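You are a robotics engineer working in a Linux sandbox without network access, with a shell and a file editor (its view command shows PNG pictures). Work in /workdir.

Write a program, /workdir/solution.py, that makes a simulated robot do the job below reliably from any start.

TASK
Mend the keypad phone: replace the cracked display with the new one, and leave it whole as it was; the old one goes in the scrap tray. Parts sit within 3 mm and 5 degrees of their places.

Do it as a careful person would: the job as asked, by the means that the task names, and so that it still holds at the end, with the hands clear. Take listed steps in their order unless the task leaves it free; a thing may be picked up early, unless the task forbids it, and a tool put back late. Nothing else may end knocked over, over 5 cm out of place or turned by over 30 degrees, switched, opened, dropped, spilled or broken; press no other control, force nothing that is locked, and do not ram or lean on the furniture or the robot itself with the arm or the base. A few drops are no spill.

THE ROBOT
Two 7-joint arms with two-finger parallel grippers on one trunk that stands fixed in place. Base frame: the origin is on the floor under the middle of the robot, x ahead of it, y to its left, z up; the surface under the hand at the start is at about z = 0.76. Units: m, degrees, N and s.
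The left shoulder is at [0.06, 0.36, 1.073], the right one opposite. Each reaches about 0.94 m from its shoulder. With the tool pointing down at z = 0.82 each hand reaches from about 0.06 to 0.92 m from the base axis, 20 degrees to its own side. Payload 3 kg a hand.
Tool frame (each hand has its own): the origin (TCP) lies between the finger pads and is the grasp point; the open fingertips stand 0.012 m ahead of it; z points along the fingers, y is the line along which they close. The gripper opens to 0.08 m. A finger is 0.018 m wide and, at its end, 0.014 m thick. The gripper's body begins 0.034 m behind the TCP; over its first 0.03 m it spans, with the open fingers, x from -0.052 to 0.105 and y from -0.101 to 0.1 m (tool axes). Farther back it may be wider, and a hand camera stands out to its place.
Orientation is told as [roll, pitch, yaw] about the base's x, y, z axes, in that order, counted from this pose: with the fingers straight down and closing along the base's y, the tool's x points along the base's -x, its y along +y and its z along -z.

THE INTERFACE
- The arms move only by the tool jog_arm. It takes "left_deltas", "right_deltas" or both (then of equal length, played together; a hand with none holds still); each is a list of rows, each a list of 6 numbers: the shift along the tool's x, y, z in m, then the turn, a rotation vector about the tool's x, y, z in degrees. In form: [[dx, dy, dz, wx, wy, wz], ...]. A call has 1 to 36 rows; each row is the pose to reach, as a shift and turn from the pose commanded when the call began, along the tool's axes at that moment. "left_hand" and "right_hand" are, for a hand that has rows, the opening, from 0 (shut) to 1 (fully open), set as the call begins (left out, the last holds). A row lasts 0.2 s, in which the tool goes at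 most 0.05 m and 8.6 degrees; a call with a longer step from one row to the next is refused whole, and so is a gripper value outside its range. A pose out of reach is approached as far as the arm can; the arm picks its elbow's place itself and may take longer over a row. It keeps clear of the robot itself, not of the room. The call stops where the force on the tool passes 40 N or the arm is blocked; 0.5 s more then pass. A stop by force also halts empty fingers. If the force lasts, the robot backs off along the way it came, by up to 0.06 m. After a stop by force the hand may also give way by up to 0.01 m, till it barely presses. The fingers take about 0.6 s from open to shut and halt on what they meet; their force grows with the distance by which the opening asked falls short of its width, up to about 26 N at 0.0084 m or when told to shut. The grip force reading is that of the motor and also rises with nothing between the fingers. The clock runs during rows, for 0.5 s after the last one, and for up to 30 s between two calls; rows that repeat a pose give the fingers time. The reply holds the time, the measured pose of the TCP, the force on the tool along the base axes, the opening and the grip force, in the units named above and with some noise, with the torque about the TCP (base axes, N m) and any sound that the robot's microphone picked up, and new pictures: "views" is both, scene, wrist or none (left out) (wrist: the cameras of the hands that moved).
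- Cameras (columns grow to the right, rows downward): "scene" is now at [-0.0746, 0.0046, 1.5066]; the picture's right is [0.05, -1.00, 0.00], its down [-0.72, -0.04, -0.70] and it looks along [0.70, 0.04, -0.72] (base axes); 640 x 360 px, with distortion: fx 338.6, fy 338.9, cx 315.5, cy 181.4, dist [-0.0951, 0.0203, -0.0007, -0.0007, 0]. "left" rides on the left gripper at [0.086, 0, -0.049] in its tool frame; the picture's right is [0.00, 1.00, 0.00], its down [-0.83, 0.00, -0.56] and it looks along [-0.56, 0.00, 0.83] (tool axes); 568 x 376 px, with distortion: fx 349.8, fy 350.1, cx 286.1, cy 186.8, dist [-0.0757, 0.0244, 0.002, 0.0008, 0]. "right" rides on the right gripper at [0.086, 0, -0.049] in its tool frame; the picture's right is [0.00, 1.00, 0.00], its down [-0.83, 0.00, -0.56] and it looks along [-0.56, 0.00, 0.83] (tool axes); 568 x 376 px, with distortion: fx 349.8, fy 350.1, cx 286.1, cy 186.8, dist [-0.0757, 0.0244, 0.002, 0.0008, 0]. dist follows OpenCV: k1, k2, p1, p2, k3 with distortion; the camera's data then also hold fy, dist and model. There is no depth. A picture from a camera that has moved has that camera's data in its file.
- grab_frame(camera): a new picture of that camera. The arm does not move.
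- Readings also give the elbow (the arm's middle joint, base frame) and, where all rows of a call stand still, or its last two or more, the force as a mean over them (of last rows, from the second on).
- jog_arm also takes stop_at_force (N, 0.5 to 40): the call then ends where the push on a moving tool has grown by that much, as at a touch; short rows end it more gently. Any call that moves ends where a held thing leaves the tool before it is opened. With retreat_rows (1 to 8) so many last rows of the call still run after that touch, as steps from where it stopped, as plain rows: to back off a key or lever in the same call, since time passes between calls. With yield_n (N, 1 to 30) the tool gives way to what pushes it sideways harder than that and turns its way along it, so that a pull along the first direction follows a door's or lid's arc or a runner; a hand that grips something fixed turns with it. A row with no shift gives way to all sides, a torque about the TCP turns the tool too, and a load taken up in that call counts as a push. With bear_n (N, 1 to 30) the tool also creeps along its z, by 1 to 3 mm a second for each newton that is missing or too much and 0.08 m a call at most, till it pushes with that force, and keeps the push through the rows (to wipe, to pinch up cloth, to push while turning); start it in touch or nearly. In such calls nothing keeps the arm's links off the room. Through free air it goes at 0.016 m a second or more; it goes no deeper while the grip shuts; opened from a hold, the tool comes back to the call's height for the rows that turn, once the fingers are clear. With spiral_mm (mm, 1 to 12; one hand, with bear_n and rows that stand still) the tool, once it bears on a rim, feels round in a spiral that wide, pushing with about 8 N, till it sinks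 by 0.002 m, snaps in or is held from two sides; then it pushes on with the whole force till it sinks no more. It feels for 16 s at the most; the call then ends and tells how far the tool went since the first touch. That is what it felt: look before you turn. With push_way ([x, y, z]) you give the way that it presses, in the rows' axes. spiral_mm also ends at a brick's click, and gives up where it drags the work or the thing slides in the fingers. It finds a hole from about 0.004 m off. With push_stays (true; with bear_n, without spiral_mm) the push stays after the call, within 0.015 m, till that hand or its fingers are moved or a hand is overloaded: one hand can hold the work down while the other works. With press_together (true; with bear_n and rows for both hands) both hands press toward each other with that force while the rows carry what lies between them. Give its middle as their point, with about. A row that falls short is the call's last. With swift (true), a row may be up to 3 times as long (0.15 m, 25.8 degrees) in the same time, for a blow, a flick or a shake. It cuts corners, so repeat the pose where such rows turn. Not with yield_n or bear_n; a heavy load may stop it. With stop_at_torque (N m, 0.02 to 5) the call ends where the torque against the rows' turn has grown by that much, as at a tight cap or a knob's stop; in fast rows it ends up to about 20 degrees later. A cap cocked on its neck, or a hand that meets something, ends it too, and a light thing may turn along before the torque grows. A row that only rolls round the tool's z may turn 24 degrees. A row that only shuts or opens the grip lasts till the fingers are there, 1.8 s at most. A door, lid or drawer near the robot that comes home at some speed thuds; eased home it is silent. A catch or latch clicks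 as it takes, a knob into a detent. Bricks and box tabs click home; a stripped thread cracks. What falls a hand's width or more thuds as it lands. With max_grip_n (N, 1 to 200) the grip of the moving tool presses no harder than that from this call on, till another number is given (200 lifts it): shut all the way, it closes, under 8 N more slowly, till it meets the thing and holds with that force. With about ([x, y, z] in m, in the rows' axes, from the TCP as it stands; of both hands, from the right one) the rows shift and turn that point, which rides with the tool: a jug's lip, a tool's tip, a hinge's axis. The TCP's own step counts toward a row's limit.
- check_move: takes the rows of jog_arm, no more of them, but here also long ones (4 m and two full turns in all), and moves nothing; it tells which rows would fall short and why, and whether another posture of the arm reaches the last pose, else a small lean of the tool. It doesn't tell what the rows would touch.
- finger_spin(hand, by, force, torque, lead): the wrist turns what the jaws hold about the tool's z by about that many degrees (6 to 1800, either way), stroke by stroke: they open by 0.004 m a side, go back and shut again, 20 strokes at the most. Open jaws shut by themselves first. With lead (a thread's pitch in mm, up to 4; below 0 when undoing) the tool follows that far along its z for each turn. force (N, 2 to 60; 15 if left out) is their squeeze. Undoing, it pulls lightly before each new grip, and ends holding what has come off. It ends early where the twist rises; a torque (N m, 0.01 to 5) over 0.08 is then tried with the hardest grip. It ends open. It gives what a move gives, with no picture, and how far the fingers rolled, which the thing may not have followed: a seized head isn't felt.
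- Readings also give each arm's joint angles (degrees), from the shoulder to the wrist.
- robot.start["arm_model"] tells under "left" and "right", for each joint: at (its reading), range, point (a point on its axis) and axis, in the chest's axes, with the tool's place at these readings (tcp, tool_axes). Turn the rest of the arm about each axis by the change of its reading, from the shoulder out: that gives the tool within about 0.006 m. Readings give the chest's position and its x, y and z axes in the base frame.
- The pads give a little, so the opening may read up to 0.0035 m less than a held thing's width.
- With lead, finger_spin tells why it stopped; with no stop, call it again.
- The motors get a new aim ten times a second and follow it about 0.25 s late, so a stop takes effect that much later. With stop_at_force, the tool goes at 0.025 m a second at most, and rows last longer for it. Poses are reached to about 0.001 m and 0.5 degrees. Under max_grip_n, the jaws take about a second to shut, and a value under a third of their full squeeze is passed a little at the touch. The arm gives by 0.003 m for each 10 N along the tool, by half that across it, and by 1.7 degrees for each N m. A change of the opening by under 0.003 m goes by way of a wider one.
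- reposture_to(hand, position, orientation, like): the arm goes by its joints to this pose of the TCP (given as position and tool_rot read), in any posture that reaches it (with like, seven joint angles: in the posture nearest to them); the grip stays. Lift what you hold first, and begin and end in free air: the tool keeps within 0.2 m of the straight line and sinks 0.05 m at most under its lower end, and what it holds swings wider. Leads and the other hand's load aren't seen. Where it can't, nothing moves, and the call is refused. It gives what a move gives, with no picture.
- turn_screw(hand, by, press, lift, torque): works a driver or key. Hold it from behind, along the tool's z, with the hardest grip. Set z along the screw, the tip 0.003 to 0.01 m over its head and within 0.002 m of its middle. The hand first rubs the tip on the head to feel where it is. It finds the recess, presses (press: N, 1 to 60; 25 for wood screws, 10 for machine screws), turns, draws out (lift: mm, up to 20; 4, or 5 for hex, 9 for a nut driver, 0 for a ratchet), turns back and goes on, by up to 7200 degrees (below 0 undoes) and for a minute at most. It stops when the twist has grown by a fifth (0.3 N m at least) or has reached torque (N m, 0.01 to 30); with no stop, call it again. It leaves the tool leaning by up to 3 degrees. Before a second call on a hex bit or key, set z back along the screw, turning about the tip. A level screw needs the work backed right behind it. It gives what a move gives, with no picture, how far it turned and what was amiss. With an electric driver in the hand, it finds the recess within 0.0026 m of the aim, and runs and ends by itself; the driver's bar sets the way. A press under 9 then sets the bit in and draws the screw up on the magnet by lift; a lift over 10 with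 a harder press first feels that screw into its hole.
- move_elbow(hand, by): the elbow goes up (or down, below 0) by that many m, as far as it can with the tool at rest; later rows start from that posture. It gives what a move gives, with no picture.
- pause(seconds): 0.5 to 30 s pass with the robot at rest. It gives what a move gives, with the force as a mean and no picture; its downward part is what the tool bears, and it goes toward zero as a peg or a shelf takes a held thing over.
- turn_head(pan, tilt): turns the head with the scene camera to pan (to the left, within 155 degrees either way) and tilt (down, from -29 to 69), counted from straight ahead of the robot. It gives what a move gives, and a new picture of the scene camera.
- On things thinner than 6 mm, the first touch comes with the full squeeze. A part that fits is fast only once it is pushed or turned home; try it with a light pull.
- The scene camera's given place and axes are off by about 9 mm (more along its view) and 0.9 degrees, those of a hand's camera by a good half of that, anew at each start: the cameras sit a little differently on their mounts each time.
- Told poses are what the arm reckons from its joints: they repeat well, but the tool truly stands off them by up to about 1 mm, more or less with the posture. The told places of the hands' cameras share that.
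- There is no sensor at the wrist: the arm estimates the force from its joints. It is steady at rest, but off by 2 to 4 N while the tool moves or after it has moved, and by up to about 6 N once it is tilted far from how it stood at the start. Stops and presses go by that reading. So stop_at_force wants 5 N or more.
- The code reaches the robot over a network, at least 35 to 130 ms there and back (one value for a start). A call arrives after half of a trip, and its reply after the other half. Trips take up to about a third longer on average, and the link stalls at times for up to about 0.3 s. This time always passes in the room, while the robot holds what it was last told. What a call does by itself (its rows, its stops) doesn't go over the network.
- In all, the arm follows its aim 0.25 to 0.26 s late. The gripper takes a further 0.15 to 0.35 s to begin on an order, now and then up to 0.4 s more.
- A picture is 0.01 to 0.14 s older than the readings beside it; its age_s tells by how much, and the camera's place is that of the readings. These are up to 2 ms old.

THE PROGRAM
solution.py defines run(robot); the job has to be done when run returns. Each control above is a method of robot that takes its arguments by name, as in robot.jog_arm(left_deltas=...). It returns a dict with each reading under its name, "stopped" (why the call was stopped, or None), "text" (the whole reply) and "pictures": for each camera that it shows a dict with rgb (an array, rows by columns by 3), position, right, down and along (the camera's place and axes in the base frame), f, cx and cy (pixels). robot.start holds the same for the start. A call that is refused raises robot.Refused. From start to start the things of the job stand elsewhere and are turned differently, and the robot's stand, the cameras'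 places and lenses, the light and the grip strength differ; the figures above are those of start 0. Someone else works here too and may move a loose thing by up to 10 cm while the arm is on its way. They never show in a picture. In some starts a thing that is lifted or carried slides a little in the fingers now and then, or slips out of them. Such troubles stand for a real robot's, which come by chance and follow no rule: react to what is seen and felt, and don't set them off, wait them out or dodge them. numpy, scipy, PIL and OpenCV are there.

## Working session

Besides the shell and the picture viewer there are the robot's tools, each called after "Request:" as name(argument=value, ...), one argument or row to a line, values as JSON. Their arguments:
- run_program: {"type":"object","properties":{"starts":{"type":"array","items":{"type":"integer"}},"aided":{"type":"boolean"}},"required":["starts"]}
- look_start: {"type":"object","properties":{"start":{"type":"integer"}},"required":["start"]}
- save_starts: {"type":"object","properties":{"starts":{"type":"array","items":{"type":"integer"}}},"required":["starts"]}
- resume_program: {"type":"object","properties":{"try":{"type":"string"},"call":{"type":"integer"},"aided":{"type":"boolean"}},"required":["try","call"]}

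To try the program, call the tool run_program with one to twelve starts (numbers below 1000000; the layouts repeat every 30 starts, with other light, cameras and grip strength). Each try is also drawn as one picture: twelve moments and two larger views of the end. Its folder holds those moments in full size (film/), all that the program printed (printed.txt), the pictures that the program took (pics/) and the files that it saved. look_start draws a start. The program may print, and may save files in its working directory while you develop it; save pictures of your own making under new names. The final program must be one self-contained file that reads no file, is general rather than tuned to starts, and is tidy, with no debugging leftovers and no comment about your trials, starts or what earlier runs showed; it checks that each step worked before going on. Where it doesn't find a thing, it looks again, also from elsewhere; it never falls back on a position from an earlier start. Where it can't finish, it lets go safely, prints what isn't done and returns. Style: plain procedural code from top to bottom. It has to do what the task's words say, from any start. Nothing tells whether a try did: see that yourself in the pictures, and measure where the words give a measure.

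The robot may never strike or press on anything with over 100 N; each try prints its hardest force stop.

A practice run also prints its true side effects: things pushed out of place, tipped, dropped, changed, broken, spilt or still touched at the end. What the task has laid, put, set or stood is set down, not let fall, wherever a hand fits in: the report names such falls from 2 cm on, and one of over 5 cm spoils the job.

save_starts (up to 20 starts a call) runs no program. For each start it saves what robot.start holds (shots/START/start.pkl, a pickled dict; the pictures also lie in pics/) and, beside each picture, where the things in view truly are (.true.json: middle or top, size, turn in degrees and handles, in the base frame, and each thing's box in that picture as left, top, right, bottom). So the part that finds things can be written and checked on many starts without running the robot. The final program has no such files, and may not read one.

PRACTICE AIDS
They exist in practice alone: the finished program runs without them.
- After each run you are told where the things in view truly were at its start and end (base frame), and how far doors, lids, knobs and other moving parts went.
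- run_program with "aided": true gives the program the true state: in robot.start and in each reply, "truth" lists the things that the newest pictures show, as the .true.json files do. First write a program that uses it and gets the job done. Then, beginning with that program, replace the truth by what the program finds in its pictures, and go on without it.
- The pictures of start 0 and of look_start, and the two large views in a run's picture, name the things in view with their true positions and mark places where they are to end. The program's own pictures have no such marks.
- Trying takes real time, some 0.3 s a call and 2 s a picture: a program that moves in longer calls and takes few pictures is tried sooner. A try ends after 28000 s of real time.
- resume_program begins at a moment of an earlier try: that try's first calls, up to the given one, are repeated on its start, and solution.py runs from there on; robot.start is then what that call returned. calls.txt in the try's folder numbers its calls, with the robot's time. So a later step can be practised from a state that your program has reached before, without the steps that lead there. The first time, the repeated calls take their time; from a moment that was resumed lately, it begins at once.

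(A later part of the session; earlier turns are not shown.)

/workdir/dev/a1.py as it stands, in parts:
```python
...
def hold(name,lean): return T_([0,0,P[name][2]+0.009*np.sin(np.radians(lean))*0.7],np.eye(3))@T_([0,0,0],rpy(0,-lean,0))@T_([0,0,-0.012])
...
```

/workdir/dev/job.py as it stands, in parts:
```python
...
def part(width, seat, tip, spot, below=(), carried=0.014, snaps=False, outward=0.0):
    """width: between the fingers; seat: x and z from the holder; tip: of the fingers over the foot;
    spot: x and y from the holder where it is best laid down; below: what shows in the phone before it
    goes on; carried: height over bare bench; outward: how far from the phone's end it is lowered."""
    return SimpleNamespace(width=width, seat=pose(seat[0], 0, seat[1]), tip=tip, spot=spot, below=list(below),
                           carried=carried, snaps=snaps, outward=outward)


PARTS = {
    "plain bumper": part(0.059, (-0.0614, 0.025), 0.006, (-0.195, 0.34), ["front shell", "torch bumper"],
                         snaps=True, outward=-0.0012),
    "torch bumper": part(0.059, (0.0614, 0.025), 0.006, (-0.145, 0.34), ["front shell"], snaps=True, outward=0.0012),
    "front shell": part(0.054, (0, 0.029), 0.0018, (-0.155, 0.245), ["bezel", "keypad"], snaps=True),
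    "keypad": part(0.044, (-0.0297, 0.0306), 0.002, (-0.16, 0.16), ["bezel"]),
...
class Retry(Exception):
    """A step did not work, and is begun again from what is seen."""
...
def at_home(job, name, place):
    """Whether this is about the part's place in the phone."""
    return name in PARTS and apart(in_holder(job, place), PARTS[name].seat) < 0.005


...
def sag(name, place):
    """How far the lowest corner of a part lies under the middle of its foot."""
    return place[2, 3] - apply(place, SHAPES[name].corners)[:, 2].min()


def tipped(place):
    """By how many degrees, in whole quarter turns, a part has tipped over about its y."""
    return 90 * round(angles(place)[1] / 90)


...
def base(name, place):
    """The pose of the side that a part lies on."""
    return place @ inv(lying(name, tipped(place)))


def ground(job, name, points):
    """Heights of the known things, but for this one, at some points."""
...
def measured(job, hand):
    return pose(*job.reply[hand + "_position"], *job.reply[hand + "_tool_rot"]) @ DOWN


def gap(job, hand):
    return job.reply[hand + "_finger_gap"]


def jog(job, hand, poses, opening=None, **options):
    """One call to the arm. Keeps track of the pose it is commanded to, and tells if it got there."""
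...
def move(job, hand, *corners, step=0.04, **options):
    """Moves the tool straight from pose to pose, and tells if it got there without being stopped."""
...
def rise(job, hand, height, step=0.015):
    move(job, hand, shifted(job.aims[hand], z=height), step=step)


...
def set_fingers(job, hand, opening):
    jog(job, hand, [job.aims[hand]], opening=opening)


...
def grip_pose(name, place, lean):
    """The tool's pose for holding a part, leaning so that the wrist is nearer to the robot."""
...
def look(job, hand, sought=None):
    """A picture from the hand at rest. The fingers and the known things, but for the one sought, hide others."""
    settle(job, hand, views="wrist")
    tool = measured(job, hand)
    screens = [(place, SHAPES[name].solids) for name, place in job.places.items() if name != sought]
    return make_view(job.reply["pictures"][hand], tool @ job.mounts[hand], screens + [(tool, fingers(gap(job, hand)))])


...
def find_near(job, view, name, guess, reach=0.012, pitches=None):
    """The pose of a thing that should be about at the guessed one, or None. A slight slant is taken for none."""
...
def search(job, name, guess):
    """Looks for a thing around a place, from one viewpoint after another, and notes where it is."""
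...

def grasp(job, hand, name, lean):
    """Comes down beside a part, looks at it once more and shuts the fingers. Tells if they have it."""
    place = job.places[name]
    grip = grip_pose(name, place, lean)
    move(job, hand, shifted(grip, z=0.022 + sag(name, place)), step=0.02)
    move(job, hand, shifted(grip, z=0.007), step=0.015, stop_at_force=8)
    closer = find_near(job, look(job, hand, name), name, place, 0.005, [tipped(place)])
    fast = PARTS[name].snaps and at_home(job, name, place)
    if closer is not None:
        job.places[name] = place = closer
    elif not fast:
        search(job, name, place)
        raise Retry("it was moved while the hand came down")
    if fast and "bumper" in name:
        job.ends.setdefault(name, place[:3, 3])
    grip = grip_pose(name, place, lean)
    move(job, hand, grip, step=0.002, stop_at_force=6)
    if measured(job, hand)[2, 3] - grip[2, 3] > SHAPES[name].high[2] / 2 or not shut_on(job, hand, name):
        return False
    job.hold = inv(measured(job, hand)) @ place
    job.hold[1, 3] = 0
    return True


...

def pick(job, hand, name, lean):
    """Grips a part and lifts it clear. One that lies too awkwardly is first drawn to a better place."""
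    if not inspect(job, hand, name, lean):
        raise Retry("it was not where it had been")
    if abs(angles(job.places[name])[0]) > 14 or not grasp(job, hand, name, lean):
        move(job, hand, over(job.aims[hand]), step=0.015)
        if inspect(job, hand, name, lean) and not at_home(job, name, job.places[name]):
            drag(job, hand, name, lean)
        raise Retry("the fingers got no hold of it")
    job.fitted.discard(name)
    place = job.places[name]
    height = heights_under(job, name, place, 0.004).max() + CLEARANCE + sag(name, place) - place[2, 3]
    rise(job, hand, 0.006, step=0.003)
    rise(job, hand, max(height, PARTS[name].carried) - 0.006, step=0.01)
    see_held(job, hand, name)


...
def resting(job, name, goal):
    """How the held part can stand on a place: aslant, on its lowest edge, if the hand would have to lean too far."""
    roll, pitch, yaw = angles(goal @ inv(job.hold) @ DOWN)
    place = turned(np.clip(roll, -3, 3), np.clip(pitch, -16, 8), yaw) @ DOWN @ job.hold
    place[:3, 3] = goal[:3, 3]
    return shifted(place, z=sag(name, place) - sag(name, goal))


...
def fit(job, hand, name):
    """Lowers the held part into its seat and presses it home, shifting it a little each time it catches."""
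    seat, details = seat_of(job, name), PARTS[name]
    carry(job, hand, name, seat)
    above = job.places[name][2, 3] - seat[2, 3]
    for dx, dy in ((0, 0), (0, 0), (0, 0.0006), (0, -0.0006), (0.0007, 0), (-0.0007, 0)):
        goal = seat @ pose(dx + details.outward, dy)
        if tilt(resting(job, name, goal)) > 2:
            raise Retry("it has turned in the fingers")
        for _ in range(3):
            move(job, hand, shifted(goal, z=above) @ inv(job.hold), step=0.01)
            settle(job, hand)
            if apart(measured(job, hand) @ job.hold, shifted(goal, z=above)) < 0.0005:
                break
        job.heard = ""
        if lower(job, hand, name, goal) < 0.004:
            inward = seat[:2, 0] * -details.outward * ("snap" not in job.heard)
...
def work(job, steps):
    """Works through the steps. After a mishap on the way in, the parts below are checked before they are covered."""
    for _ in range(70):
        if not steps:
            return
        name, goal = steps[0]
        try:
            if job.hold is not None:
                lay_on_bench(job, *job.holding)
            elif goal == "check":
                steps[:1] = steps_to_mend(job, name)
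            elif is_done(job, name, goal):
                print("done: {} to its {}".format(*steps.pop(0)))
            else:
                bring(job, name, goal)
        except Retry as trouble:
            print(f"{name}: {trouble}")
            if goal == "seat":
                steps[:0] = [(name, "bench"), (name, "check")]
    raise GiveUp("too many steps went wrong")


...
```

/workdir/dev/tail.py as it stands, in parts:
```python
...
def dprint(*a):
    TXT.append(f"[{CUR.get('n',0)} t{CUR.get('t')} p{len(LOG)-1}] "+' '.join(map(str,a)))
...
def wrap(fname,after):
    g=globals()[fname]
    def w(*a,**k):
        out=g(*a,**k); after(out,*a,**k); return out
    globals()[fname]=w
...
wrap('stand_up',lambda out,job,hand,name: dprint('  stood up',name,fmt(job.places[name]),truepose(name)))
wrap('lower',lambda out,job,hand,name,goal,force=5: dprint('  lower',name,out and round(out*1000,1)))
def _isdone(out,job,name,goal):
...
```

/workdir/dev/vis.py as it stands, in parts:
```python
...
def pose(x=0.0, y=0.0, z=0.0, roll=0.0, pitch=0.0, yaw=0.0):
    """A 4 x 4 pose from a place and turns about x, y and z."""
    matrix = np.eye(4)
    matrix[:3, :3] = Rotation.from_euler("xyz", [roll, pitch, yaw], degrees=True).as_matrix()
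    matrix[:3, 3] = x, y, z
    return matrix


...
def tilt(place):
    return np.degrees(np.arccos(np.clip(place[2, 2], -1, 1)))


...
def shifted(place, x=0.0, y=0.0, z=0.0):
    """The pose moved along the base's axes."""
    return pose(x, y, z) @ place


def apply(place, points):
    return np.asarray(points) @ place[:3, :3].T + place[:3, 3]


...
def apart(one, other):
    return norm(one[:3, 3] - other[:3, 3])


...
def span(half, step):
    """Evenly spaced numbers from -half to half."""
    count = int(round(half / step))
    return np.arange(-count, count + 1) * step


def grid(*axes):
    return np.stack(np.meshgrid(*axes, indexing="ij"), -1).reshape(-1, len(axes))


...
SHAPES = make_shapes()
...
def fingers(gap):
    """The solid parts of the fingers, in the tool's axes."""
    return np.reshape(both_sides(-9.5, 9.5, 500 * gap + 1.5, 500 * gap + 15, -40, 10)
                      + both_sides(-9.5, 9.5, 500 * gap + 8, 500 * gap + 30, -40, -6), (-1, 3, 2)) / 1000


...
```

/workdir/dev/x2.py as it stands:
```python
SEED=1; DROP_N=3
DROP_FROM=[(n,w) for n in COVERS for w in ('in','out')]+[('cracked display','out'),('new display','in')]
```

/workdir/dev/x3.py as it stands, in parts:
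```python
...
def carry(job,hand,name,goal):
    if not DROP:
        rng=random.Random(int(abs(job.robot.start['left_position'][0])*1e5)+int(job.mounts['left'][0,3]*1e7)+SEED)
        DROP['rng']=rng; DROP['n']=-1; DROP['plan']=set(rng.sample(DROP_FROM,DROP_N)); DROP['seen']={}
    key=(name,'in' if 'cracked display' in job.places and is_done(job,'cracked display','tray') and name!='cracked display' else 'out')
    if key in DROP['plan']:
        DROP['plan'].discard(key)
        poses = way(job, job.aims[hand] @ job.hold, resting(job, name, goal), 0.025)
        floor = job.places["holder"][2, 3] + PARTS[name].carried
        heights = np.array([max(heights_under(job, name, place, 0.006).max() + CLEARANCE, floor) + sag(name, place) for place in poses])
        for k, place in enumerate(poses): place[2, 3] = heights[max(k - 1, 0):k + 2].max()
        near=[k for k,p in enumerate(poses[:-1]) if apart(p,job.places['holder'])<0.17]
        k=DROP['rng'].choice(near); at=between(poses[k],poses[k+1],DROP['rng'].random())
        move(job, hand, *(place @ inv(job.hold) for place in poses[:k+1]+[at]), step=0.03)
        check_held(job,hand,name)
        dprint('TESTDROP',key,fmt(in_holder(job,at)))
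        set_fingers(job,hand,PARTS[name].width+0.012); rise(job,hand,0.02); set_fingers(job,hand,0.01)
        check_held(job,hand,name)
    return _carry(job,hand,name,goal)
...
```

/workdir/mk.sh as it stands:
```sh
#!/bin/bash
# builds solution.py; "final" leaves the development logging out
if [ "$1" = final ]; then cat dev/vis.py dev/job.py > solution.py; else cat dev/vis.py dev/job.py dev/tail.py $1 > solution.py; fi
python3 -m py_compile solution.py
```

View /workdir/m1.png

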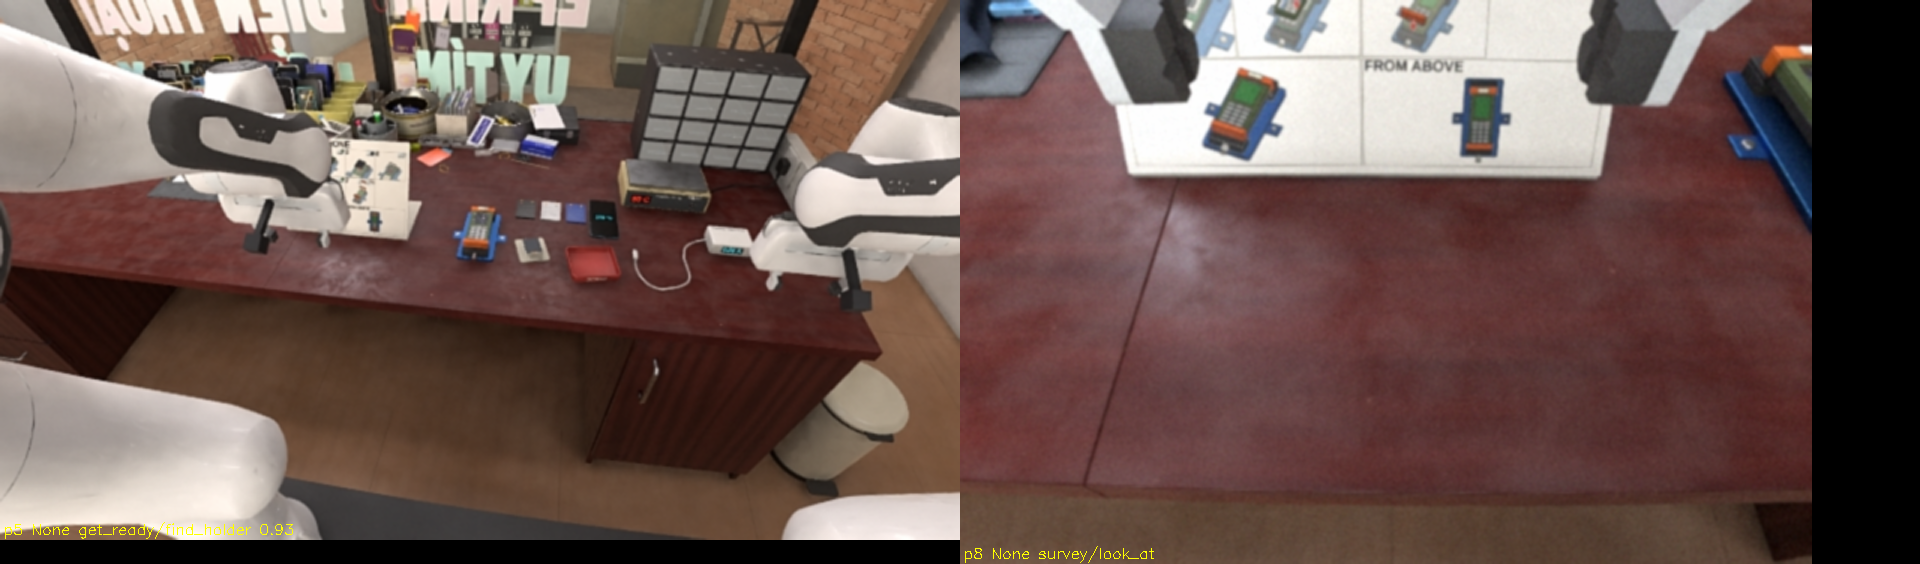

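```bash
cd /workdir/dev; python3 - <<'EOF'
j=open('job.py').read(); t=open('tail.py').read()
def rep(s,a,b):
    assert s.count(a)==1,(s.count(a),a)
    return s.replace(a,b)
a=j.index('def grasp('); b=j.index('def pick(')
j=j[:a]+'''def roomiest_grip(job, name, lean):
    """The tool's pose for a part: at its middle, or as far along it as gives the fingertips room."""
    place, half = job.places[name], PARTS[name].width / 2
    tips = grid(span(0.012, 0.004), np.outer((-1, 1), half + np.arange(0.002, 0.022, 0.004)).ravel(), [0.012])
    most = 0 if at_home(job, name, place) else np.clip(SHAPES[name].high[0] - 0.01, 0, 0.02)

    def crowding(along):
        points = apply(grip_pose(name, place @ pose(along), lean), tips)
        return max((ground(job, name, points) - points[:, 2]).max(), 0.001) + 0.05 * abs(along)
    return grip_pose(name, place @ pose(min(span(most, 0.004), key=crowding)), lean)


def shut_on(job, hand, name):
    """Shuts the fingers, and opens them again unless they meet something as wide as the part. Tells which."""
    set_fingers(job, hand, 0)
    gripped = -0.004 < gap(job, hand) - PARTS[name].width < 0.002
    if not gripped:
        set_fingers(job, hand, PARTS[name].width + 0.012)
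    return gripped


def grasp(job, hand, name, lean):
    """Comes down beside a part, looks at it once more and shuts the fingers. Tells if they have it."""
    place, grip = job.places[name], roomiest_grip(job, name, lean)
    move(job, hand, shifted(grip, z=0.022 + sag(name, place)), step=0.02)
    move(job, hand, shifted(grip, z=0.007), step=0.015, stop_at_force=8)
    closer = find_near(job, look(job, hand, name), name, place, 0.005, [tipped(place)])
    fast = PARTS[name].snaps and at_home(job, name, place)
    if closer is not None:
        job.places[name] = place = closer
    elif not fast:
        search(job, name, place)
        raise Retry("it was moved while the hand came down")
    if fast and "bumper" in name:
        job.ends.setdefault(name, place[:3, 3])
    grip = roomiest_grip(job, name, lean)
    move(job, hand, grip, step=0.002, stop_at_force=6)
    slack = SHAPES[name].high[2] / 2 + 0.012 * abs(base(name, place)[2, 0])
    if measured(job, hand)[2, 3] - grip[2, 3] > slack or not shut_on(job, hand, name):
        return False
    job.hold = inv(measured(job, hand)) @ place
    job.hold[1, 3] = 0
    return True


'''+j[b:]
j=rep(j,'''        if tilt(resting(job, name, goal)) > 2:
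            raise Retry("it has turned in the fingers")''','''        if tilt(resting(job, name, goal)) > 2 or abs(job.hold[0, 3]) > 0.009:
            raise Retry("it sits badly in the fingers")''')
j=rep(j,'range(70)','range(90)')
t=rep(t,"wrap('lower',","def _rg(out,job,name,lean):\n    d=(inv(job.places[name])@out@pose(z=0.012))[0,3]\n    if abs(d)>0.003 and not tipped(job.places[name]): dprint('  grip along',round(d*1000))\nwrap('roomiest_grip',_rg)\nwrap('lower',")
open('job.py','w').write(j); open('tail.py','w').write(t)
d=open('drop.py').read()
d=rep(d,"<0.17]","<0.14]")
d=rep(d,"""        set_fingers(job,hand,PARTS[name].width+0.012); rise(job,hand,0.02); set_fingers(job,hand,0.01)
""","""        rest=[p@inv(job.hold) for p in poses[k+1:k+6]]
        set_fingers(job,hand,PARTS[name].width+0.012) if DROP['rng'].random()<0.3 else jog(job,hand,rest,opening=PARTS[name].width+0.012)
        rise(job,hand,0.02); set_fingers(job,hand,0.01)
""")
d=rep(d,"apart(p,job.places['holder'])<0.14]","apart(p,job.places['holder'])<0.17]")
d=rep(d,"k=DROP['rng'].choice(near);","k=max(DROP['rng'].choice(near)-2,0);")
open('drop.py','w').write(d)
EOF
sed -i 's/SEED=1/SEED=2/' x2.py; cat drop.py x2.py > x3.py; cd ..; ./mk.sh dev/x3.py
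```

```text
(no output)
```

Request:
run_program(
  starts=[19,20,21,22,23,24,25,26],
  aided=true,
)

```text
start 19: the program ran to its end; ended at 1611 s after 867 calls; force stops 0; side effects: none; picture: runs/018_start19/film.png
truly, at the start (base frame, m): new display middle [0.641, 0.081, 0.776], turned -91.0 degrees; steel bezel middle [0.762, 0.195, 0.794], turned -90.0 degrees; keypad middle [0.71, 0.195, 0.796], turned -90.0 degrees; phone chassis middle [0.74, 0.195, 0.786], turned -90.0 degrees; front shell middle [0.74, 0.195, 0.794], turned -90.0 degrees; torch bumper middle [0.801, 0.195, 0.795], turned -90.0 degrees; plain bumper middle [0.678, 0.195, 0.794], turned -90.0 degrees; cracked display middle [0.766, 0.195, 0.793], turned -90.0 degrees; scrap top [0.662, -0.09, 0.764], turned -70.0 degrees; charging plug middle [0.723, -0.18, 0.763], turned -90.0 degrees; scrap tray middle [0.662, -0.09, 0.77], turned -70.0 degrees; charging cable middle [0.691, -0.263, 0.763]; leaflet middle [0.792, 0.504, 0.862], turned -80.0 degrees; phone with a flat battery middle [0.85, -0.11, 0.764], turned 90.0 degrees; display rest middle [0.641, 0.081, 0.766], turned -91.0 degrees; spare battery middle [0.865, -0.04, 0.763], turned -90.0 degrees
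truly, at the end (base frame, m): new display middle [0.641, 0.081, 0.776], turned -91.0 degrees; steel bezel middle [0.762, 0.195, 0.794], turned -90.0 degrees; keypad middle [0.71, 0.195, 0.796], turned -90.0 degrees; phone chassis middle [0.74, 0.195, 0.786], turned -90.0 degrees; front shell middle [0.74, 0.195, 0.794], turned -90.0 degrees; torch bumper middle [0.801, 0.195, 0.795], turned -90.0 degrees; plain bumper middle [0.627, 0.18, 0.768], turned -88.0 degrees; cracked display middle [0.766, 0.195, 0.793], turned -90.0 degrees; scrap top [0.662, -0.09, 0.764], turned -70.0 degrees; charging cable middle [0.691, -0.263, 0.763]; leaflet middle [0.792, 0.504, 0.862], turned -80.0 degrees; bench charger middle [0.79, -0.41, 0.777], turned -90.0 degrees; charging plug middle [0.723, -0.18, 0.763], turned -90.0 degrees
cpu 522 t 1610.6 FAIL ['plain bumper: it slipped out of the fingers', 'plain bumper: the fingers got no hold of it', 'plain bumper: it was moved while the hand came down', 'plain bumper: the fingers got no hold of it', 'plain bumper: it was moved while the hand came down', 'plain bumper: it was moved while the hand came down', 'plain bumper: it was moved while the hand came down', 'plain bumper: it was moved while the hand came down']

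start 20: the program ran to its end; ended at 124 s after 73 calls; force stops 0; side effects: none; picture: runs/018_start20/film.png
truly, at the start (base frame, m): new display middle [0.701, 0.046, 0.776], turned -115.0 degrees; steel bezel middle [0.812, 0.145, 0.794], turned -90.0 degrees; keypad middle [0.76, 0.145, 0.796], turned -90.0 degrees; phone chassis middle [0.79, 0.145, 0.786], turned -90.0 degrees; front shell middle [0.79, 0.145, 0.794], turned -90.0 degrees; torch bumper middle [0.851, 0.145, 0.795], turned -90.0 degrees; plain bumper middle [0.728, 0.145, 0.794], turned -90.0 degrees; cracked display middle [0.816, 0.145, 0.793], turned -90.0 degrees; scrap top [0.712, -0.108, 0.764], turned -77.0 degrees; scrap tray middle [0.712, -0.108, 0.77], turned -77.0 degrees; charging plug middle [0.773, -0.23, 0.763], turned -90.0 degrees; display rest middle [0.701, 0.046, 0.766], turned -115.0 degrees; charging cable middle [0.741, -0.313, 0.763]; leaflet middle [0.835, 0.572, 0.862], turned -88.0 degrees; phone with a flat battery middle [0.9, -0.16, 0.764], turned 90.0 degrees; spare battery middle [0.915, -0.09, 0.763], turned -90.0 degrees
truly, at the end (base frame, m): new display middle [0.701, 0.046, 0.776], turned -115.0 degrees; steel bezel middle [0.812, 0.145, 0.794], turned -90.0 degrees; keypad middle [0.76, 0.145, 0.796], turned -90.0 degrees; phone chassis middle [0.79, 0.145, 0.786], turned -90.0 degrees; front shell middle [0.79, 0.145, 0.794], turned -90.0 degrees; torch bumper middle [0.647, 0.328, 0.77], turned -90.0 degrees; plain bumper middle [0.597, 0.487, 0.768], turned -90.0 degrees; cracked display middle [0.816, 0.145, 0.793], turned -90.0 degrees; scrap top [0.712, -0.108, 0.764], turned -77.0 degrees; charging cable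 middle [0.741, -0.313, 0.763]; charging plug middle [0.773, -0.23, 0.763], turned -90.0 degrees
cpu 12 t 123.8 FAIL ['torch bumper: it slipped out of the fingers', 'stopped: there is no room on the bench for the front shell']

start 21: the program ran to its end; ended at 657 s after 410 calls; force stops 0; side effects: none; picture: runs/018_start21/film.png
truly, at the start (base frame, m): new display middle [0.586, -0.034, 0.776], turned -93.0 degrees; steel bezel middle [0.712, 0.095, 0.794], turned -90.0 degrees; keypad middle [0.66, 0.095, 0.796], turned -90.0 degrees; phone chassis middle [0.69, 0.095, 0.786], turned -90.0 degrees; front shell middle [0.69, 0.095, 0.794], turned -90.0 degrees; torch bumper middle [0.751, 0.095, 0.795], turned -90.0 degrees; plain bumper middle [0.628, 0.095, 0.794], turned -90.0 degrees; cracked display middle [0.716, 0.095, 0.793], turned -90.0 degrees; scrap top [0.603, -0.168, 0.764], turned -71.0 degrees; scrap tray middle [0.603, -0.168, 0.77], turned -71.0 degrees; charging plug middle [0.673, -0.28, 0.763], turned -90.0 degrees; display rest middle [0.586, -0.034, 0.766], turned -93.0 degrees; phone with a flat battery middle [0.8, -0.21, 0.764], turned 90.0 degrees; spare battery middle [0.815, -0.14, 0.763], turned -90.0 degrees; leaflet middle [0.768, 0.438, 0.862], turned -89.0 degrees; spare battery middle [0.815, -0.075, 0.763], turned -90.0 degrees
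truly, at the end (base frame, m): new display middle [0.716, 0.095, 0.793], turned -90.0 degrees; steel bezel middle [0.712, 0.094, 0.794], turned -91.0 degrees; keypad middle [0.66, 0.095, 0.796], turned -90.0 degrees; front shell middle [0.69, 0.095, 0.794], turned -90.0 degrees; torch bumper middle [0.751, 0.095, 0.795], turned -90.0 degrees; plain bumper middle [0.628, 0.095, 0.794], turned -90.0 degrees; cracked display middle [0.605, -0.167, 0.766], turned -71.0 degrees; scrap top [0.603, -0.168, 0.764], turned -71.0 degrees; charging cable middle [0.641, -0.363, 0.763]; charging plug middle [0.673, -0.28, 0.763], turned -90.0 degrees; leaflet middle [0.768, 0.438, 0.862], turned -89.0 degrees; scrap tray middle [0.603, -0.168, 0.77], turned -71.0 degrees; bench charger middle [0.74, -0.51, 0.777], turned -90.0 degrees
cpu 56 t 656.7 OK ['plain bumper: it slipped out of the fingers', 'keypad: it slipped out of the fingers', 'torch bumper: it slipped out of the fingers', 'torch bumper: it was not where it had been']

start 22: the program ran to its end; ended at 479 s after 311 calls; force stops 0; side effects: none; picture: runs/018_start22/film.png
truly, at the start (base frame, m): new display middle [0.72, -0.033, 0.776], turned -101.0 degrees; steel bezel middle [0.762, 0.095, 0.794], turned -90.0 degrees; keypad middle [0.71, 0.095, 0.796], turned -90.0 degrees; phone chassis middle [0.74, 0.095, 0.786], turned -90.0 degrees; front shell middle [0.74, 0.095, 0.794], turned -90.0 degrees; torch bumper middle [0.801, 0.095, 0.795], turned -90.0 degrees; plain bumper middle [0.678, 0.095, 0.794], turned -90.0 degrees; cracked display middle [0.766, 0.095, 0.793], turned -90.0 degrees; scrap top [0.655, -0.19, 0.764], turned -79.0 degrees; scrap tray middle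 [0.655, -0.19, 0.77], turned -79.0 degrees; leaflet middle [0.792, 0.442, 0.862], turned -101.0 degrees; charging plug middle [0.723, -0.28, 0.763], turned -90.0 degrees; charging cable middle [0.691, -0.363, 0.763]; display rest middle [0.72, -0.033, 0.766], turned -101.0 degrees; phone with a flat battery middle [0.85, -0.21, 0.764], turned 90.0 degrees; spare battery middle [0.865, -0.14, 0.763], turned -90.0 degrees
truly, at the end (base frame, m): new display middle [0.766, 0.095, 0.793], turned -90.0 degrees; steel bezel middle [0.762, 0.095, 0.794], turned -90.0 degrees; keypad middle [0.71, 0.095, 0.796], turned -90.0 degrees; front shell middle [0.74, 0.095, 0.794], turned -90.0 degrees; torch bumper middle [0.801, 0.095, 0.795], turned -90.0 degrees; plain bumper middle [0.678, 0.095, 0.794], turned -90.0 degrees; cracked display middle [0.656, -0.189, 0.766], turned -79.0 degrees; scrap top [0.655, -0.19, 0.764], turned -79.0 degrees; charging cable middle [0.691, -0.363, 0.763]; scrap tray middle [0.655, -0.19, 0.77], turned -79.0 degrees; leaflet middle [0.792, 0.442, 0.862], turned -101.0 degrees; charging plug middle [0.723, -0.28, 0.763], turned -90.0 degrees; bench charger middle [0.79, -0.51, 0.777], turned -90.0 degrees
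cpu 32 t 479.1 OK ['torch bumper: it slipped out of the fingers', 'bezel: it slipped out of the fingers', 'plain bumper: it slipped out of the fingers']

start 23: the program ran to its end; ended at 460 s after 315 calls; force stops 0; side effects: none; picture: runs/018_start23/film.png
truly, at the start (base frame, m): new display middle [0.702, 0.006, 0.776], turned -82.0 degrees; steel bezel middle [0.762, 0.145, 0.794], turned -90.0 degrees; keypad middle [0.71, 0.145, 0.796], turned -90.0 degrees; phone chassis middle [0.74, 0.145, 0.786], turned -90.0 degrees; front shell middle [0.74, 0.145, 0.794], turned -90.0 degrees; torch bumper middle [0.801, 0.145, 0.795], turned -90.0 degrees; plain bumper middle [0.678, 0.145, 0.794], turned -90.0 degrees; cracked display middle [0.766, 0.145, 0.793], turned -90.0 degrees; scrap top [0.673, -0.128, 0.764], turned -79.0 degrees; charging cable middle [0.691, -0.313, 0.763]; charging plug middle [0.723, -0.23, 0.763], turned -90.0 degrees; scrap tray middle [0.673, -0.128, 0.77], turned -79.0 degrees; leaflet middle [0.791, 0.484, 0.862], turned -83.0 degrees; phone with a flat battery middle [0.85, -0.16, 0.764], turned 90.0 degrees; display rest middle [0.702, 0.006, 0.766], turned -82.0 degrees; bench charger middle [0.79, -0.46, 0.777], turned -90.0 degrees
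truly, at the end (base frame, m): new display middle [0.766, 0.145, 0.793], turned -90.0 degrees; steel bezel middle [0.762, 0.144, 0.794], turned -90.0 degrees; keypad middle [0.71, 0.144, 0.796], turned -90.0 degrees; front shell middle [0.74, 0.145, 0.794], turned -90.0 degrees; torch bumper middle [0.801, 0.145, 0.795], turned -90.0 degrees; plain bumper middle [0.678, 0.145, 0.794], turned -90.0 degrees; cracked display middle [0.674, -0.128, 0.766], turned -79.0 degrees; scrap top [0.673, -0.128, 0.764], turned -79.0 degrees; charging cable middle [0.691, -0.313, 0.763]; leaflet middle [0.791, 0.484, 0.862], turned -83.0 degrees; charging plug middle [0.723, -0.23, 0.763], turned -90.0 degrees; bench charger middle [0.79, -0.46, 0.777], turned -90.0 degrees; scrap tray middle [0.673, -0.128, 0.77], turned -79.0 degrees
truly, parts that move: warming plate key slides from 0 (shut) to 2 (open) mm: -0 at the start, -0 to -0 on the way, -0 at the end
cpu 31 t 460.4 OK ['keypad: it slipped out of the fingers', 'torch bumper: it slipped out of the fingers', 'plain bumper: it slipped out of the fingers']

start 24: the program ran to its end; ended at 544 s after 352 calls; force stops 0; side effects: none; picture: runs/018_start24/film.png
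truly, at the start (base frame, m): new display middle [0.689, -0.051, 0.776], turned -87.0 degrees; steel bezel middle [0.712, 0.095, 0.794], turned -90.0 degrees; keypad middle [0.66, 0.095, 0.796], turned -90.0 degrees; phone chassis middle [0.69, 0.095, 0.786], turned -90.0 degrees; front shell middle [0.69, 0.095, 0.794], turned -90.0 degrees; torch bumper middle [0.751, 0.095, 0.795], turned -90.0 degrees; plain bumper middle [0.628, 0.095, 0.794], turned -90.0 degrees; cracked display middle [0.716, 0.095, 0.793], turned -90.0 degrees; scrap top [0.535, -0.046, 0.764], turned -105.0 degrees; charging plug middle [0.673, -0.28, 0.763], turned -90.0 degrees; charging cable middle [0.641, -0.363, 0.763]; phone with a flat battery middle [0.8, -0.21, 0.764], turned 90.0 degrees; spare battery middle [0.815, -0.14, 0.763], turned -90.0 degrees; display rest middle [0.689, -0.051, 0.766], turned -87.0 degrees; scrap tray middle [0.535, -0.046, 0.77], turned -105.0 degrees; spare battery middle [0.815, -0.075, 0.763], turned -90.0 degrees
truly, at the end (base frame, m): new display middle [0.716, 0.094, 0.793], turned -90.0 degrees; steel bezel middle [0.712, 0.094, 0.794], turned -90.0 degrees; keypad middle [0.66, 0.095, 0.796], turned -90.0 degrees; front shell middle [0.69, 0.095, 0.794], turned -90.0 degrees; torch bumper middle [0.751, 0.095, 0.795], turned -90.0 degrees; plain bumper middle [0.628, 0.095, 0.794], turned -90.0 degrees; cracked display middle [0.536, -0.047, 0.766], turned -105.0 degrees; scrap top [0.535, -0.047, 0.764], turned -105.0 degrees; charging cable middle [0.641, -0.363, 0.763]; charging plug middle [0.673, -0.28, 0.763], turned -90.0 degrees; leaflet middle [0.761, 0.45, 0.862], turned -89.0 degrees; bench charger middle [0.74, -0.51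, 0.777], turned -90.0 degrees; scrap tray middle [0.535, -0.047, 0.77], turned -105.0 degrees
cpu 37 t 543.7 OK ['torch bumper: it slipped out of the fingers', 'bezel: it slipped out of the fingers', 'keypad: it slipped out of the fingers']

start 25: the program ran to its end; ended at 505 s after 275 calls; force stops 2, the hardest at 40 N; side effects: none; picture: runs/018_start25/film.png
truly, at the start (base frame, m): new display middle [0.714, 0.015, 0.776], turned -102.0 degrees; steel bezel middle [0.712, 0.145, 0.794], turned -90.0 degrees; keypad middle [0.66, 0.145, 0.796], turned -90.0 degrees; phone chassis middle [0.69, 0.145, 0.786], turned -90.0 degrees; front shell middle [0.69, 0.145, 0.794], turned -90.0 degrees; torch bumper middle [0.751, 0.145, 0.795], turned -90.0 degrees; plain bumper middle [0.628, 0.145, 0.794], turned -90.0 degrees; cracked display middle [0.716, 0.145, 0.793], turned -90.0 degrees; scrap top [0.553, -0.002, 0.764], turned -83.0 degrees; charging plug middle [0.673, -0.23, 0.763], turned -90.0 degrees; phone with a flat battery middle [0.8, -0.16, 0.764], turned 90.0 degrees; display rest middle [0.714, 0.015, 0.766], turned -102.0 degrees; scrap tray middle [0.553, -0.002, 0.77], turned -83.0 degrees; spare battery middle [0.815, -0.09, 0.763], turned -90.0 degrees; charging cable middle [0.641, -0.313, 0.763]; spare battery middle [0.815, -0.025, 0.763], turned -90.0 degrees
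truly, at the end (base frame, m): new display middle [0.714, 0.015, 0.776], turned -102.0 degrees; steel bezel middle [0.527, 0.224, 0.762], turned -90.0 degrees; keypad middle [0.531, 0.304, 0.765], turned -90.0 degrees; phone chassis middle [0.69, 0.145, 0.786], turned -90.0 degrees; front shell middle [0.537, 0.389, 0.765], turned -90.0 degrees; torch bumper middle [0.546, 0.484, 0.77], turned -90.0 degrees; plain bumper middle [0.496, 0.484, 0.768], turned -90.0 degrees; cracked display middle [0.685, 0.108, 0.78], turned -90.0 degrees; scrap top [0.553, -0.002, 0.764], turned -83.0 degrees; charging cable middle [0.641, -0.313, 0.763]; leaflet middle [0.763, 0.466, 0.862], turned -90.0 degrees; charging plug middle [0.673, -0.23, 0.763], turned -90.0 degrees; bench charger middle [0.74, -0.46, 0.777], turned -90.0 degrees
truly, parts that move: warming plate key slides from 0 (shut) to 2 (open) mm: -0 at the start, -0 to -0 on the way, -0 at the end
cpu 97 t 504.5 FAIL ['front shell: it slipped out of the fingers', 'cracked display: it slipped out of the fingers', 'cracked display: the fingers got no hold of it', 'cracked display: the fingers got no hold of it', 'cracked display: it was not where it had been', 'cracked display: the fingers got no hold of it', 'cracked display: the fingers got no hold of it', 'stopped: the cracked display was not found']

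start 26: the program ran to its end; ended at 550 s after 369 calls; force stops 0; side effects: none; picture: runs/018_start26/film.png
truly, at the start (base frame, m): new display middle [0.737, 0.014, 0.776], turned -73.0 degrees; steel bezel middle [0.812, 0.145, 0.794], turned -90.0 degrees; keypad middle [0.76, 0.145, 0.796], turned -90.0 degrees; phone chassis middle [0.79, 0.145, 0.786], turned -90.0 degrees; front shell middle [0.79, 0.145, 0.794], turned -90.0 degrees; torch bumper middle [0.851, 0.145, 0.795], turned -90.0 degrees; plain bumper middle [0.728, 0.145, 0.794], turned -90.0 degrees; cracked display middle [0.816, 0.145, 0.793], turned -90.0 degrees; scrap top [0.685, -0.141, 0.764], turned -93.0 degrees; scrap tray middle [0.685, -0.141, 0.77], turned -93.0 degrees; charging cable middle [0.741, -0.313, 0.763]; charging plug middle [0.773, -0.23, 0.763], turned -90.0 degrees
truly, at the end (base frame, m): new display middle [0.815, 0.145, 0.793], turned -90.0 degrees; steel bezel middle [0.811, 0.145, 0.794], turned -90.0 degrees; keypad middle [0.76, 0.145, 0.796], turned -90.0 degrees; front shell middle [0.79, 0.145, 0.794], turned -90.0 degrees; torch bumper middle [0.851, 0.145, 0.795], turned -90.0 degrees; plain bumper middle [0.728, 0.145, 0.794], turned -90.0 degrees; cracked display middle [0.686, -0.142, 0.766], turned -94.0 degrees; scrap top [0.685, -0.141, 0.764], turned -93.0 degrees; charging cable middle [0.741, -0.313, 0.763]; scrap tray middle [0.685, -0.141, 0.77], turned -93.0 degrees; charging plug middle [0.773, -0.23, 0.763], turned -90.0 degrees
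cpu 28 t 549.7 OK ['bezel: it slipped out of the fingers', 'cracked display: it slipped out of the fingers', 'cracked display: the fingers got no hold of it', 'front shell: it slipped out of the fingers']
```

```bash
cd /workdir; awk '/TESTDROP/{f=1} f{print; n++} n>22{exit}' runs/018_start19/trace.txt | cut -c1-185; echo; awk '/TESTDROP \(.cracked/{f=1} f{print; n++} n>42{exit}' runs/018_start25/trace.txt | cut -c1-185
```

```text
[38 t58.1 p16] TESTDROP ('plain bumper', 'out') [-64.1, 0.7, 47.1, -0.1, 0.1, 0.1]
[44 t66.9 p17]   anywhere plain bumper [640.7, 196.7, 791.9, 4.9, -12.6, -16.9] [0.83, 0.82, 0.68, 0.66] TRUE [654.0, 191.0, 770.0] yaw -5.0 tilt 23
[46 t76.2 p18]   near plain bumper [647.4, 195.0, 786.9, 8.8, 3.3, -8.5] [0.85, 0.84, 0.79, 0.77] TRUE [654.0, 191.0, 770.0] yaw -5.0 tilt 23
[46 t76.2 p18] plain bumper: it slipped out of the fingers
[46 t76.2 p18] ===== plain bumper bench
[48 t79.3 p19]   near plain bumper [650.4, 195.7, 782.2, 14.7, -2.9, -4.0] [0.84, 0.82, 0.81, 0.78] TRUE [654.0, 191.0, 770.0] yaw -5.0 tilt 23
[50 t81.8 p20]   near plain bumper [651.3, 194.4, 779.4, 15.0, 11.8, -3.6] [0.94, 0.92, 0.91, 0.79] TRUE [654.0, 191.0, 770.0] yaw -5.0 tilt 23
[52 t84.4 p21]   near plain bumper [654.6, 189.7, 794.6, 15.2, -165.5, -3.4] [0.96, 0.96, 0.96, 0.78] TRUE [654.0, 191.0, 770.0] yaw -5.0 tilt 23
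[55 t88.1 p22]   near plain bumper [654.6, 189.9, 794.6, 15.6, -164.9, -3.0] [0.96, 0.96, 0.95, 0.8] TRUE [654.0, 191.0, 770.0] yaw -5.0 tilt 23
[55 t88.1 p22]   slide plain bumper [-35.0, -20.0, 0.0] from [-85.8, -4.9, 34.3, 15.6, -164.9, -3.3]
[62 t101.8 p23]   anywhere plain bumper [642.6, 180.9, 763.0, 0.0, 90.0, -28.6] [0.77, 0.76, 0.75, 0.73] TRUE [645.0, 176.0, 760.0] yaw -9.0 tilt 90
[64 t109.8 p24]   near plain bumper [648.6, 176.5, 771.2, 0.6, 161.5, -28.0] [0.77, 0.74, 0.74, 0.73] TRUE [645.0, 176.0, 760.0] yaw -9.0 tilt 90
[64 t109.8 p24] plain bumper: the fingers got no hold of it
[64 t109.8 p24] ===== plain bumper bench
[64 t109.8 p24]   spot [-0.2, 0.34] 705
[66 t113.1 p25]   near plain bumper [648.8, 177.0, 770.5, 1.1, 157.8, -27.0] [0.75, 0.73, 0.69, 0.69] TRUE [645.0, 176.0, 760.0] yaw -9.0 tilt 90
[69 t116.2 p26]   near plain bumper None [0.69, 0.65] TRUE [645.0, 176.0, 760.0] yaw -9.0 tilt 90
[71 t119.0 p27]   anywhere plain bumper [730.3, 222.3, 763.8, -0.0, 0.0, -89.7] [0.94, 0.78, 0.74, 0.74] TRUE [645.0, 176.0, 760.0] yaw -9.0 tilt 90
[73 t127.5 p28]   near plain bumper None [0.37, 0.32, 0.23, 0.11] TRUE [645.0, 176.0, 760.0] yaw -9.0 tilt 90
[75 t131.2 p29]   anywhere plain bumper [655.3, 174.9, 770.2, 7.0, -89.0, -13.9] [0.89, 0.89, 0.87, 0.83] TRUE [645.0, 176.0, 760.0] yaw -9.0 tilt 90
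[77 t138.0 p30]   near plain bumper [653.4, 174.9, 777.5, 25.0, -90.7, -9.4] [0.97, 0.97, 0.96, 0.9] TRUE [645.0, 176.0, 760.0] yaw -9.0 tilt 90
[77 t138.0 p30] plain bumper: it was moved while the hand came down
[77 t138.0 p30] ===== plain bumper bench

[137 t208.4 p46] TESTDROP ('cracked display', 'out') [3.6, -17.7, 38.9, -0.4, 0.1, 0.9]
[143 t216.8 p47]   anywhere cracked display [683.7, 110.3, 772.5, 48.4, 19.0, -7.0] [0.95, 0.87, 0.86, 0.77] TRUE [687.0, 108.0, 763.0] yaw 0.0 tilt 53
[145 t222.9 p48]   near cracked display [686.8, 110.7, 774.1, 52.7, 7.0, 0.6] [0.8, 0.75, 0.73] TRUE [687.0, 108.0, 763.0] yaw 0.0 tilt 53
[145 t222.9 p48] cracked display: it slipped out of the fingers
[145 t222.9 p48] ===== cracked display tray
[147 t226.0 p49]   near cracked display [686.5, 109.4, 777.7, 52.7, -0.0, -0.0] [0.92, 0.84, 0.83, 0.83] TRUE [687.0, 108.0, 763.0] yaw 0.0 tilt 53
[149 t228.3 p50]   near cracked display [686.7, 109.5, 777.5, 52.7, -0.2, 0.1] [0.92, 0.92, 0.91] TRUE [687.0, 108.0, 763.0] yaw 0.0 tilt 53
[152 t231.7 p51]   near cracked display [686.4, 109.5, 777.7, 52.7, -0.1, 0.0] [0.92, 0.92, 0.92] TRUE [687.0, 108.0, 763.0] yaw 0.0 tilt 53
[152 t231.7 p51]   slide cracked display [-45.0, -78.0, 0.0] from [-3.9, -33.7, 18.0, 52.7, -0.1, 0.1]
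[156 t243.8 p51]    * bring/pick/drag stopped in row 29 (left hand): the force on the tool passed its limit at 40 N (the reading []
[159 t248.2 p52]   anywhere cracked display None [0.95, 0.93, 0.73, 0.69] TRUE [687.0, 108.0, 763.0] yaw 0.0 tilt 53
[161 t254.4 p53]   anywhere cracked display [682.2, 105.0, 782.6, 48.9, 6.3, -2.6] [0.76, 0.72, 0.68, 0.68] TRUE [687.0, 108.0, 763.0] yaw 0.0 tilt 53
[163 t260.4 p54]   near cracked display [685.5, 108.5, 778.0, 52.6, 1.0, -0.9] [0.91, 0.91, 0.73] TRUE [687.0, 108.0, 763.0] yaw 0.0 tilt 53
[163 t260.4 p54] cracked display: the fingers got no hold of it
[163 t260.4 p54] ===== cracked display tray
[165 t263.3 p55]   near cracked display [685.7, 109.4, 777.7, 52.8, -0.0, -0.0] [0.92, 0.92, 0.92] TRUE [687.0, 108.0, 763.0] yaw 0.0 tilt 53
[168 t266.7 p56]   near cracked display [685.7, 109.5, 778.0, 52.7, 0.1, -0.0] [0.92, 0.92, 0.92, 0.92] TRUE [687.0, 108.0, 763.0] yaw 0.0 tilt 53
[168 t266.7 p56]   slide cracked display [-45.0, -78.0, 0.0] from [-4.6, -33.8, 18.3, 52.7, 0.1, 0.0]
[175 t282.3 p57]   anywhere cracked display None [0.92, 0.9, 0.89, 0.72] TRUE [686.0, 108.0, 763.0] yaw 0.0 tilt 53
[177 t288.5 p58]   anywhere cracked display [683.8, 99.9, 786.2, -5.6, -39.6, -22.4] [0.99, 0.72, 0.69, 0.64] TRUE [686.0, 108.0, 763.0] yaw 0.0 tilt 53
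[179 t294.2 p59]   near cracked display None [0.36, 0.32, 0.25] TRUE [686.0, 108.0, 763.0] yaw 0.0 tilt 53
[181 t297.5 p60]   anywhere cracked display [684.3, 96.1, 764.8, -0.9, 10.6, -26.2] [0.68, 0.52, 0.46, 0.42] TRUE [686.0, 108.0, 763.0] yaw 0.0 tilt 53
[183 t301.8 p61]   near cracked display [683.2, 95.6, 764.2, 3.1, 17.0, -32.4] [0.58, 0.55, 0.52, 0.51] TRUE [686.0, 108.0, 763.0] yaw 0.0 tilt 53
[183 t301.8 p61] cracked display: the fingers got no hold of it
[183 t301.8 p61] ===== cracked display tray
[185 t305.2 p62]   near cracked display None [0.42, 0.38, 0.38, 0.33] TRUE [686.0, 108.0, 763.0] yaw 0.0 tilt 53
[187 t308.9 p63]   anywhere cracked display [712.7, 126.0, 786.8, -36.7, 35.0, -52.8] [0.97, 0.94, 0.88, 0.81] TRUE [686.0, 108.0, 763.0] yaw 0.0 tilt 53
[189 t313.9 p64]   near cracked display None [0.38, 0.33, 0.26, 0.21] TRUE [686.0, 108.0, 763.0] yaw 0.0 tilt 53
[191 t316.2 p65]   anywhere cracked display [685.7, 110.5, 768.7, 50.2, 6.4, -0.3] [0.97, 0.97, 0.85, 0.84] TRUE [686.0, 108.0, 763.0] yaw 0.0 tilt 53
[193 t321.0 p66]   near cracked display [684.9, 108.5, 777.7, 52.5, 0.4, -0.4] [0.9, 0.82, 0.82, 0.81] TRUE [686.0, 108.0, 763.0] yaw 0.0 tilt 53
[193 t321.0 p66] cracked display: it was not where it had been
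[193 t321.0 p66] ===== cracked display tray
[195 t323.9 p67]   near cracked display [684.9, 109.5, 777.7, 52.7, 0.0, -0.1] [0.93, 0.93, 0.92] TRUE [686.0, 108.0, 763.0] yaw 0.0 tilt 53
[198 t327.3 p68]   near cracked display [684.8, 109.5, 777.8, 52.7, 0.1, -0.2] [0.92, 0.92, 0.92, 0.92] TRUE [686.0, 108.0, 763.0] yaw 0.0 tilt 53
[198 t327.3 p68]   slide cracked display [-45.0, -78.0, 0.0] from [-5.5, -33.8, 18.1, 52.7, 0.1, -0.1]
[205 t343.3 p69]   anywhere cracked display None [0.93, 0.91, 0.9, 0.71] TRUE [685.0, 108.0, 763.0] yaw 0.0 tilt 53
[207 t349.6 p70]   anywhere cracked display [680.5, 104.7, 782.9, 48.7, 6.6, -2.7] [0.75, 0.73, 0.69, 0.64] TRUE [685.0, 108.0, 763.0] yaw 0.0 tilt 53
[209 t355.5 p71]   near cracked display [684.4, 108.7, 778.2, 52.6, 0.8, -0.6] [0.91, 0.91, 0.75] TRUE [685.0, 108.0, 763.0] yaw 0.0 tilt 53
[209 t355.5 p71] cracked display: the fingers got no hold of it
[209 t355.5 p71] ===== cracked display tray
[211 t358.5 p72]   near cracked display [684.5, 109.5, 777.8, 52.7, 0.1, -0.1] [0.92, 0.92, 0.92] TRUE [685.0, 108.0, 763.0] yaw 0.0 tilt 53
[214 t361.9 p73]   near cracked display [684.7, 109.4, 777.8, 52.7, 0.0, -0.0] [0.93, 0.93, 0.93, 0.82] TRUE [685.0, 108.0, 763.0] yaw 0.0 tilt 53
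[214 t361.9 p73]   slide cracked display [-45.0, -78.0, 0.0] from [-5.6, -33.9, 18.2, 52.7, 0.0, 0.0]
```

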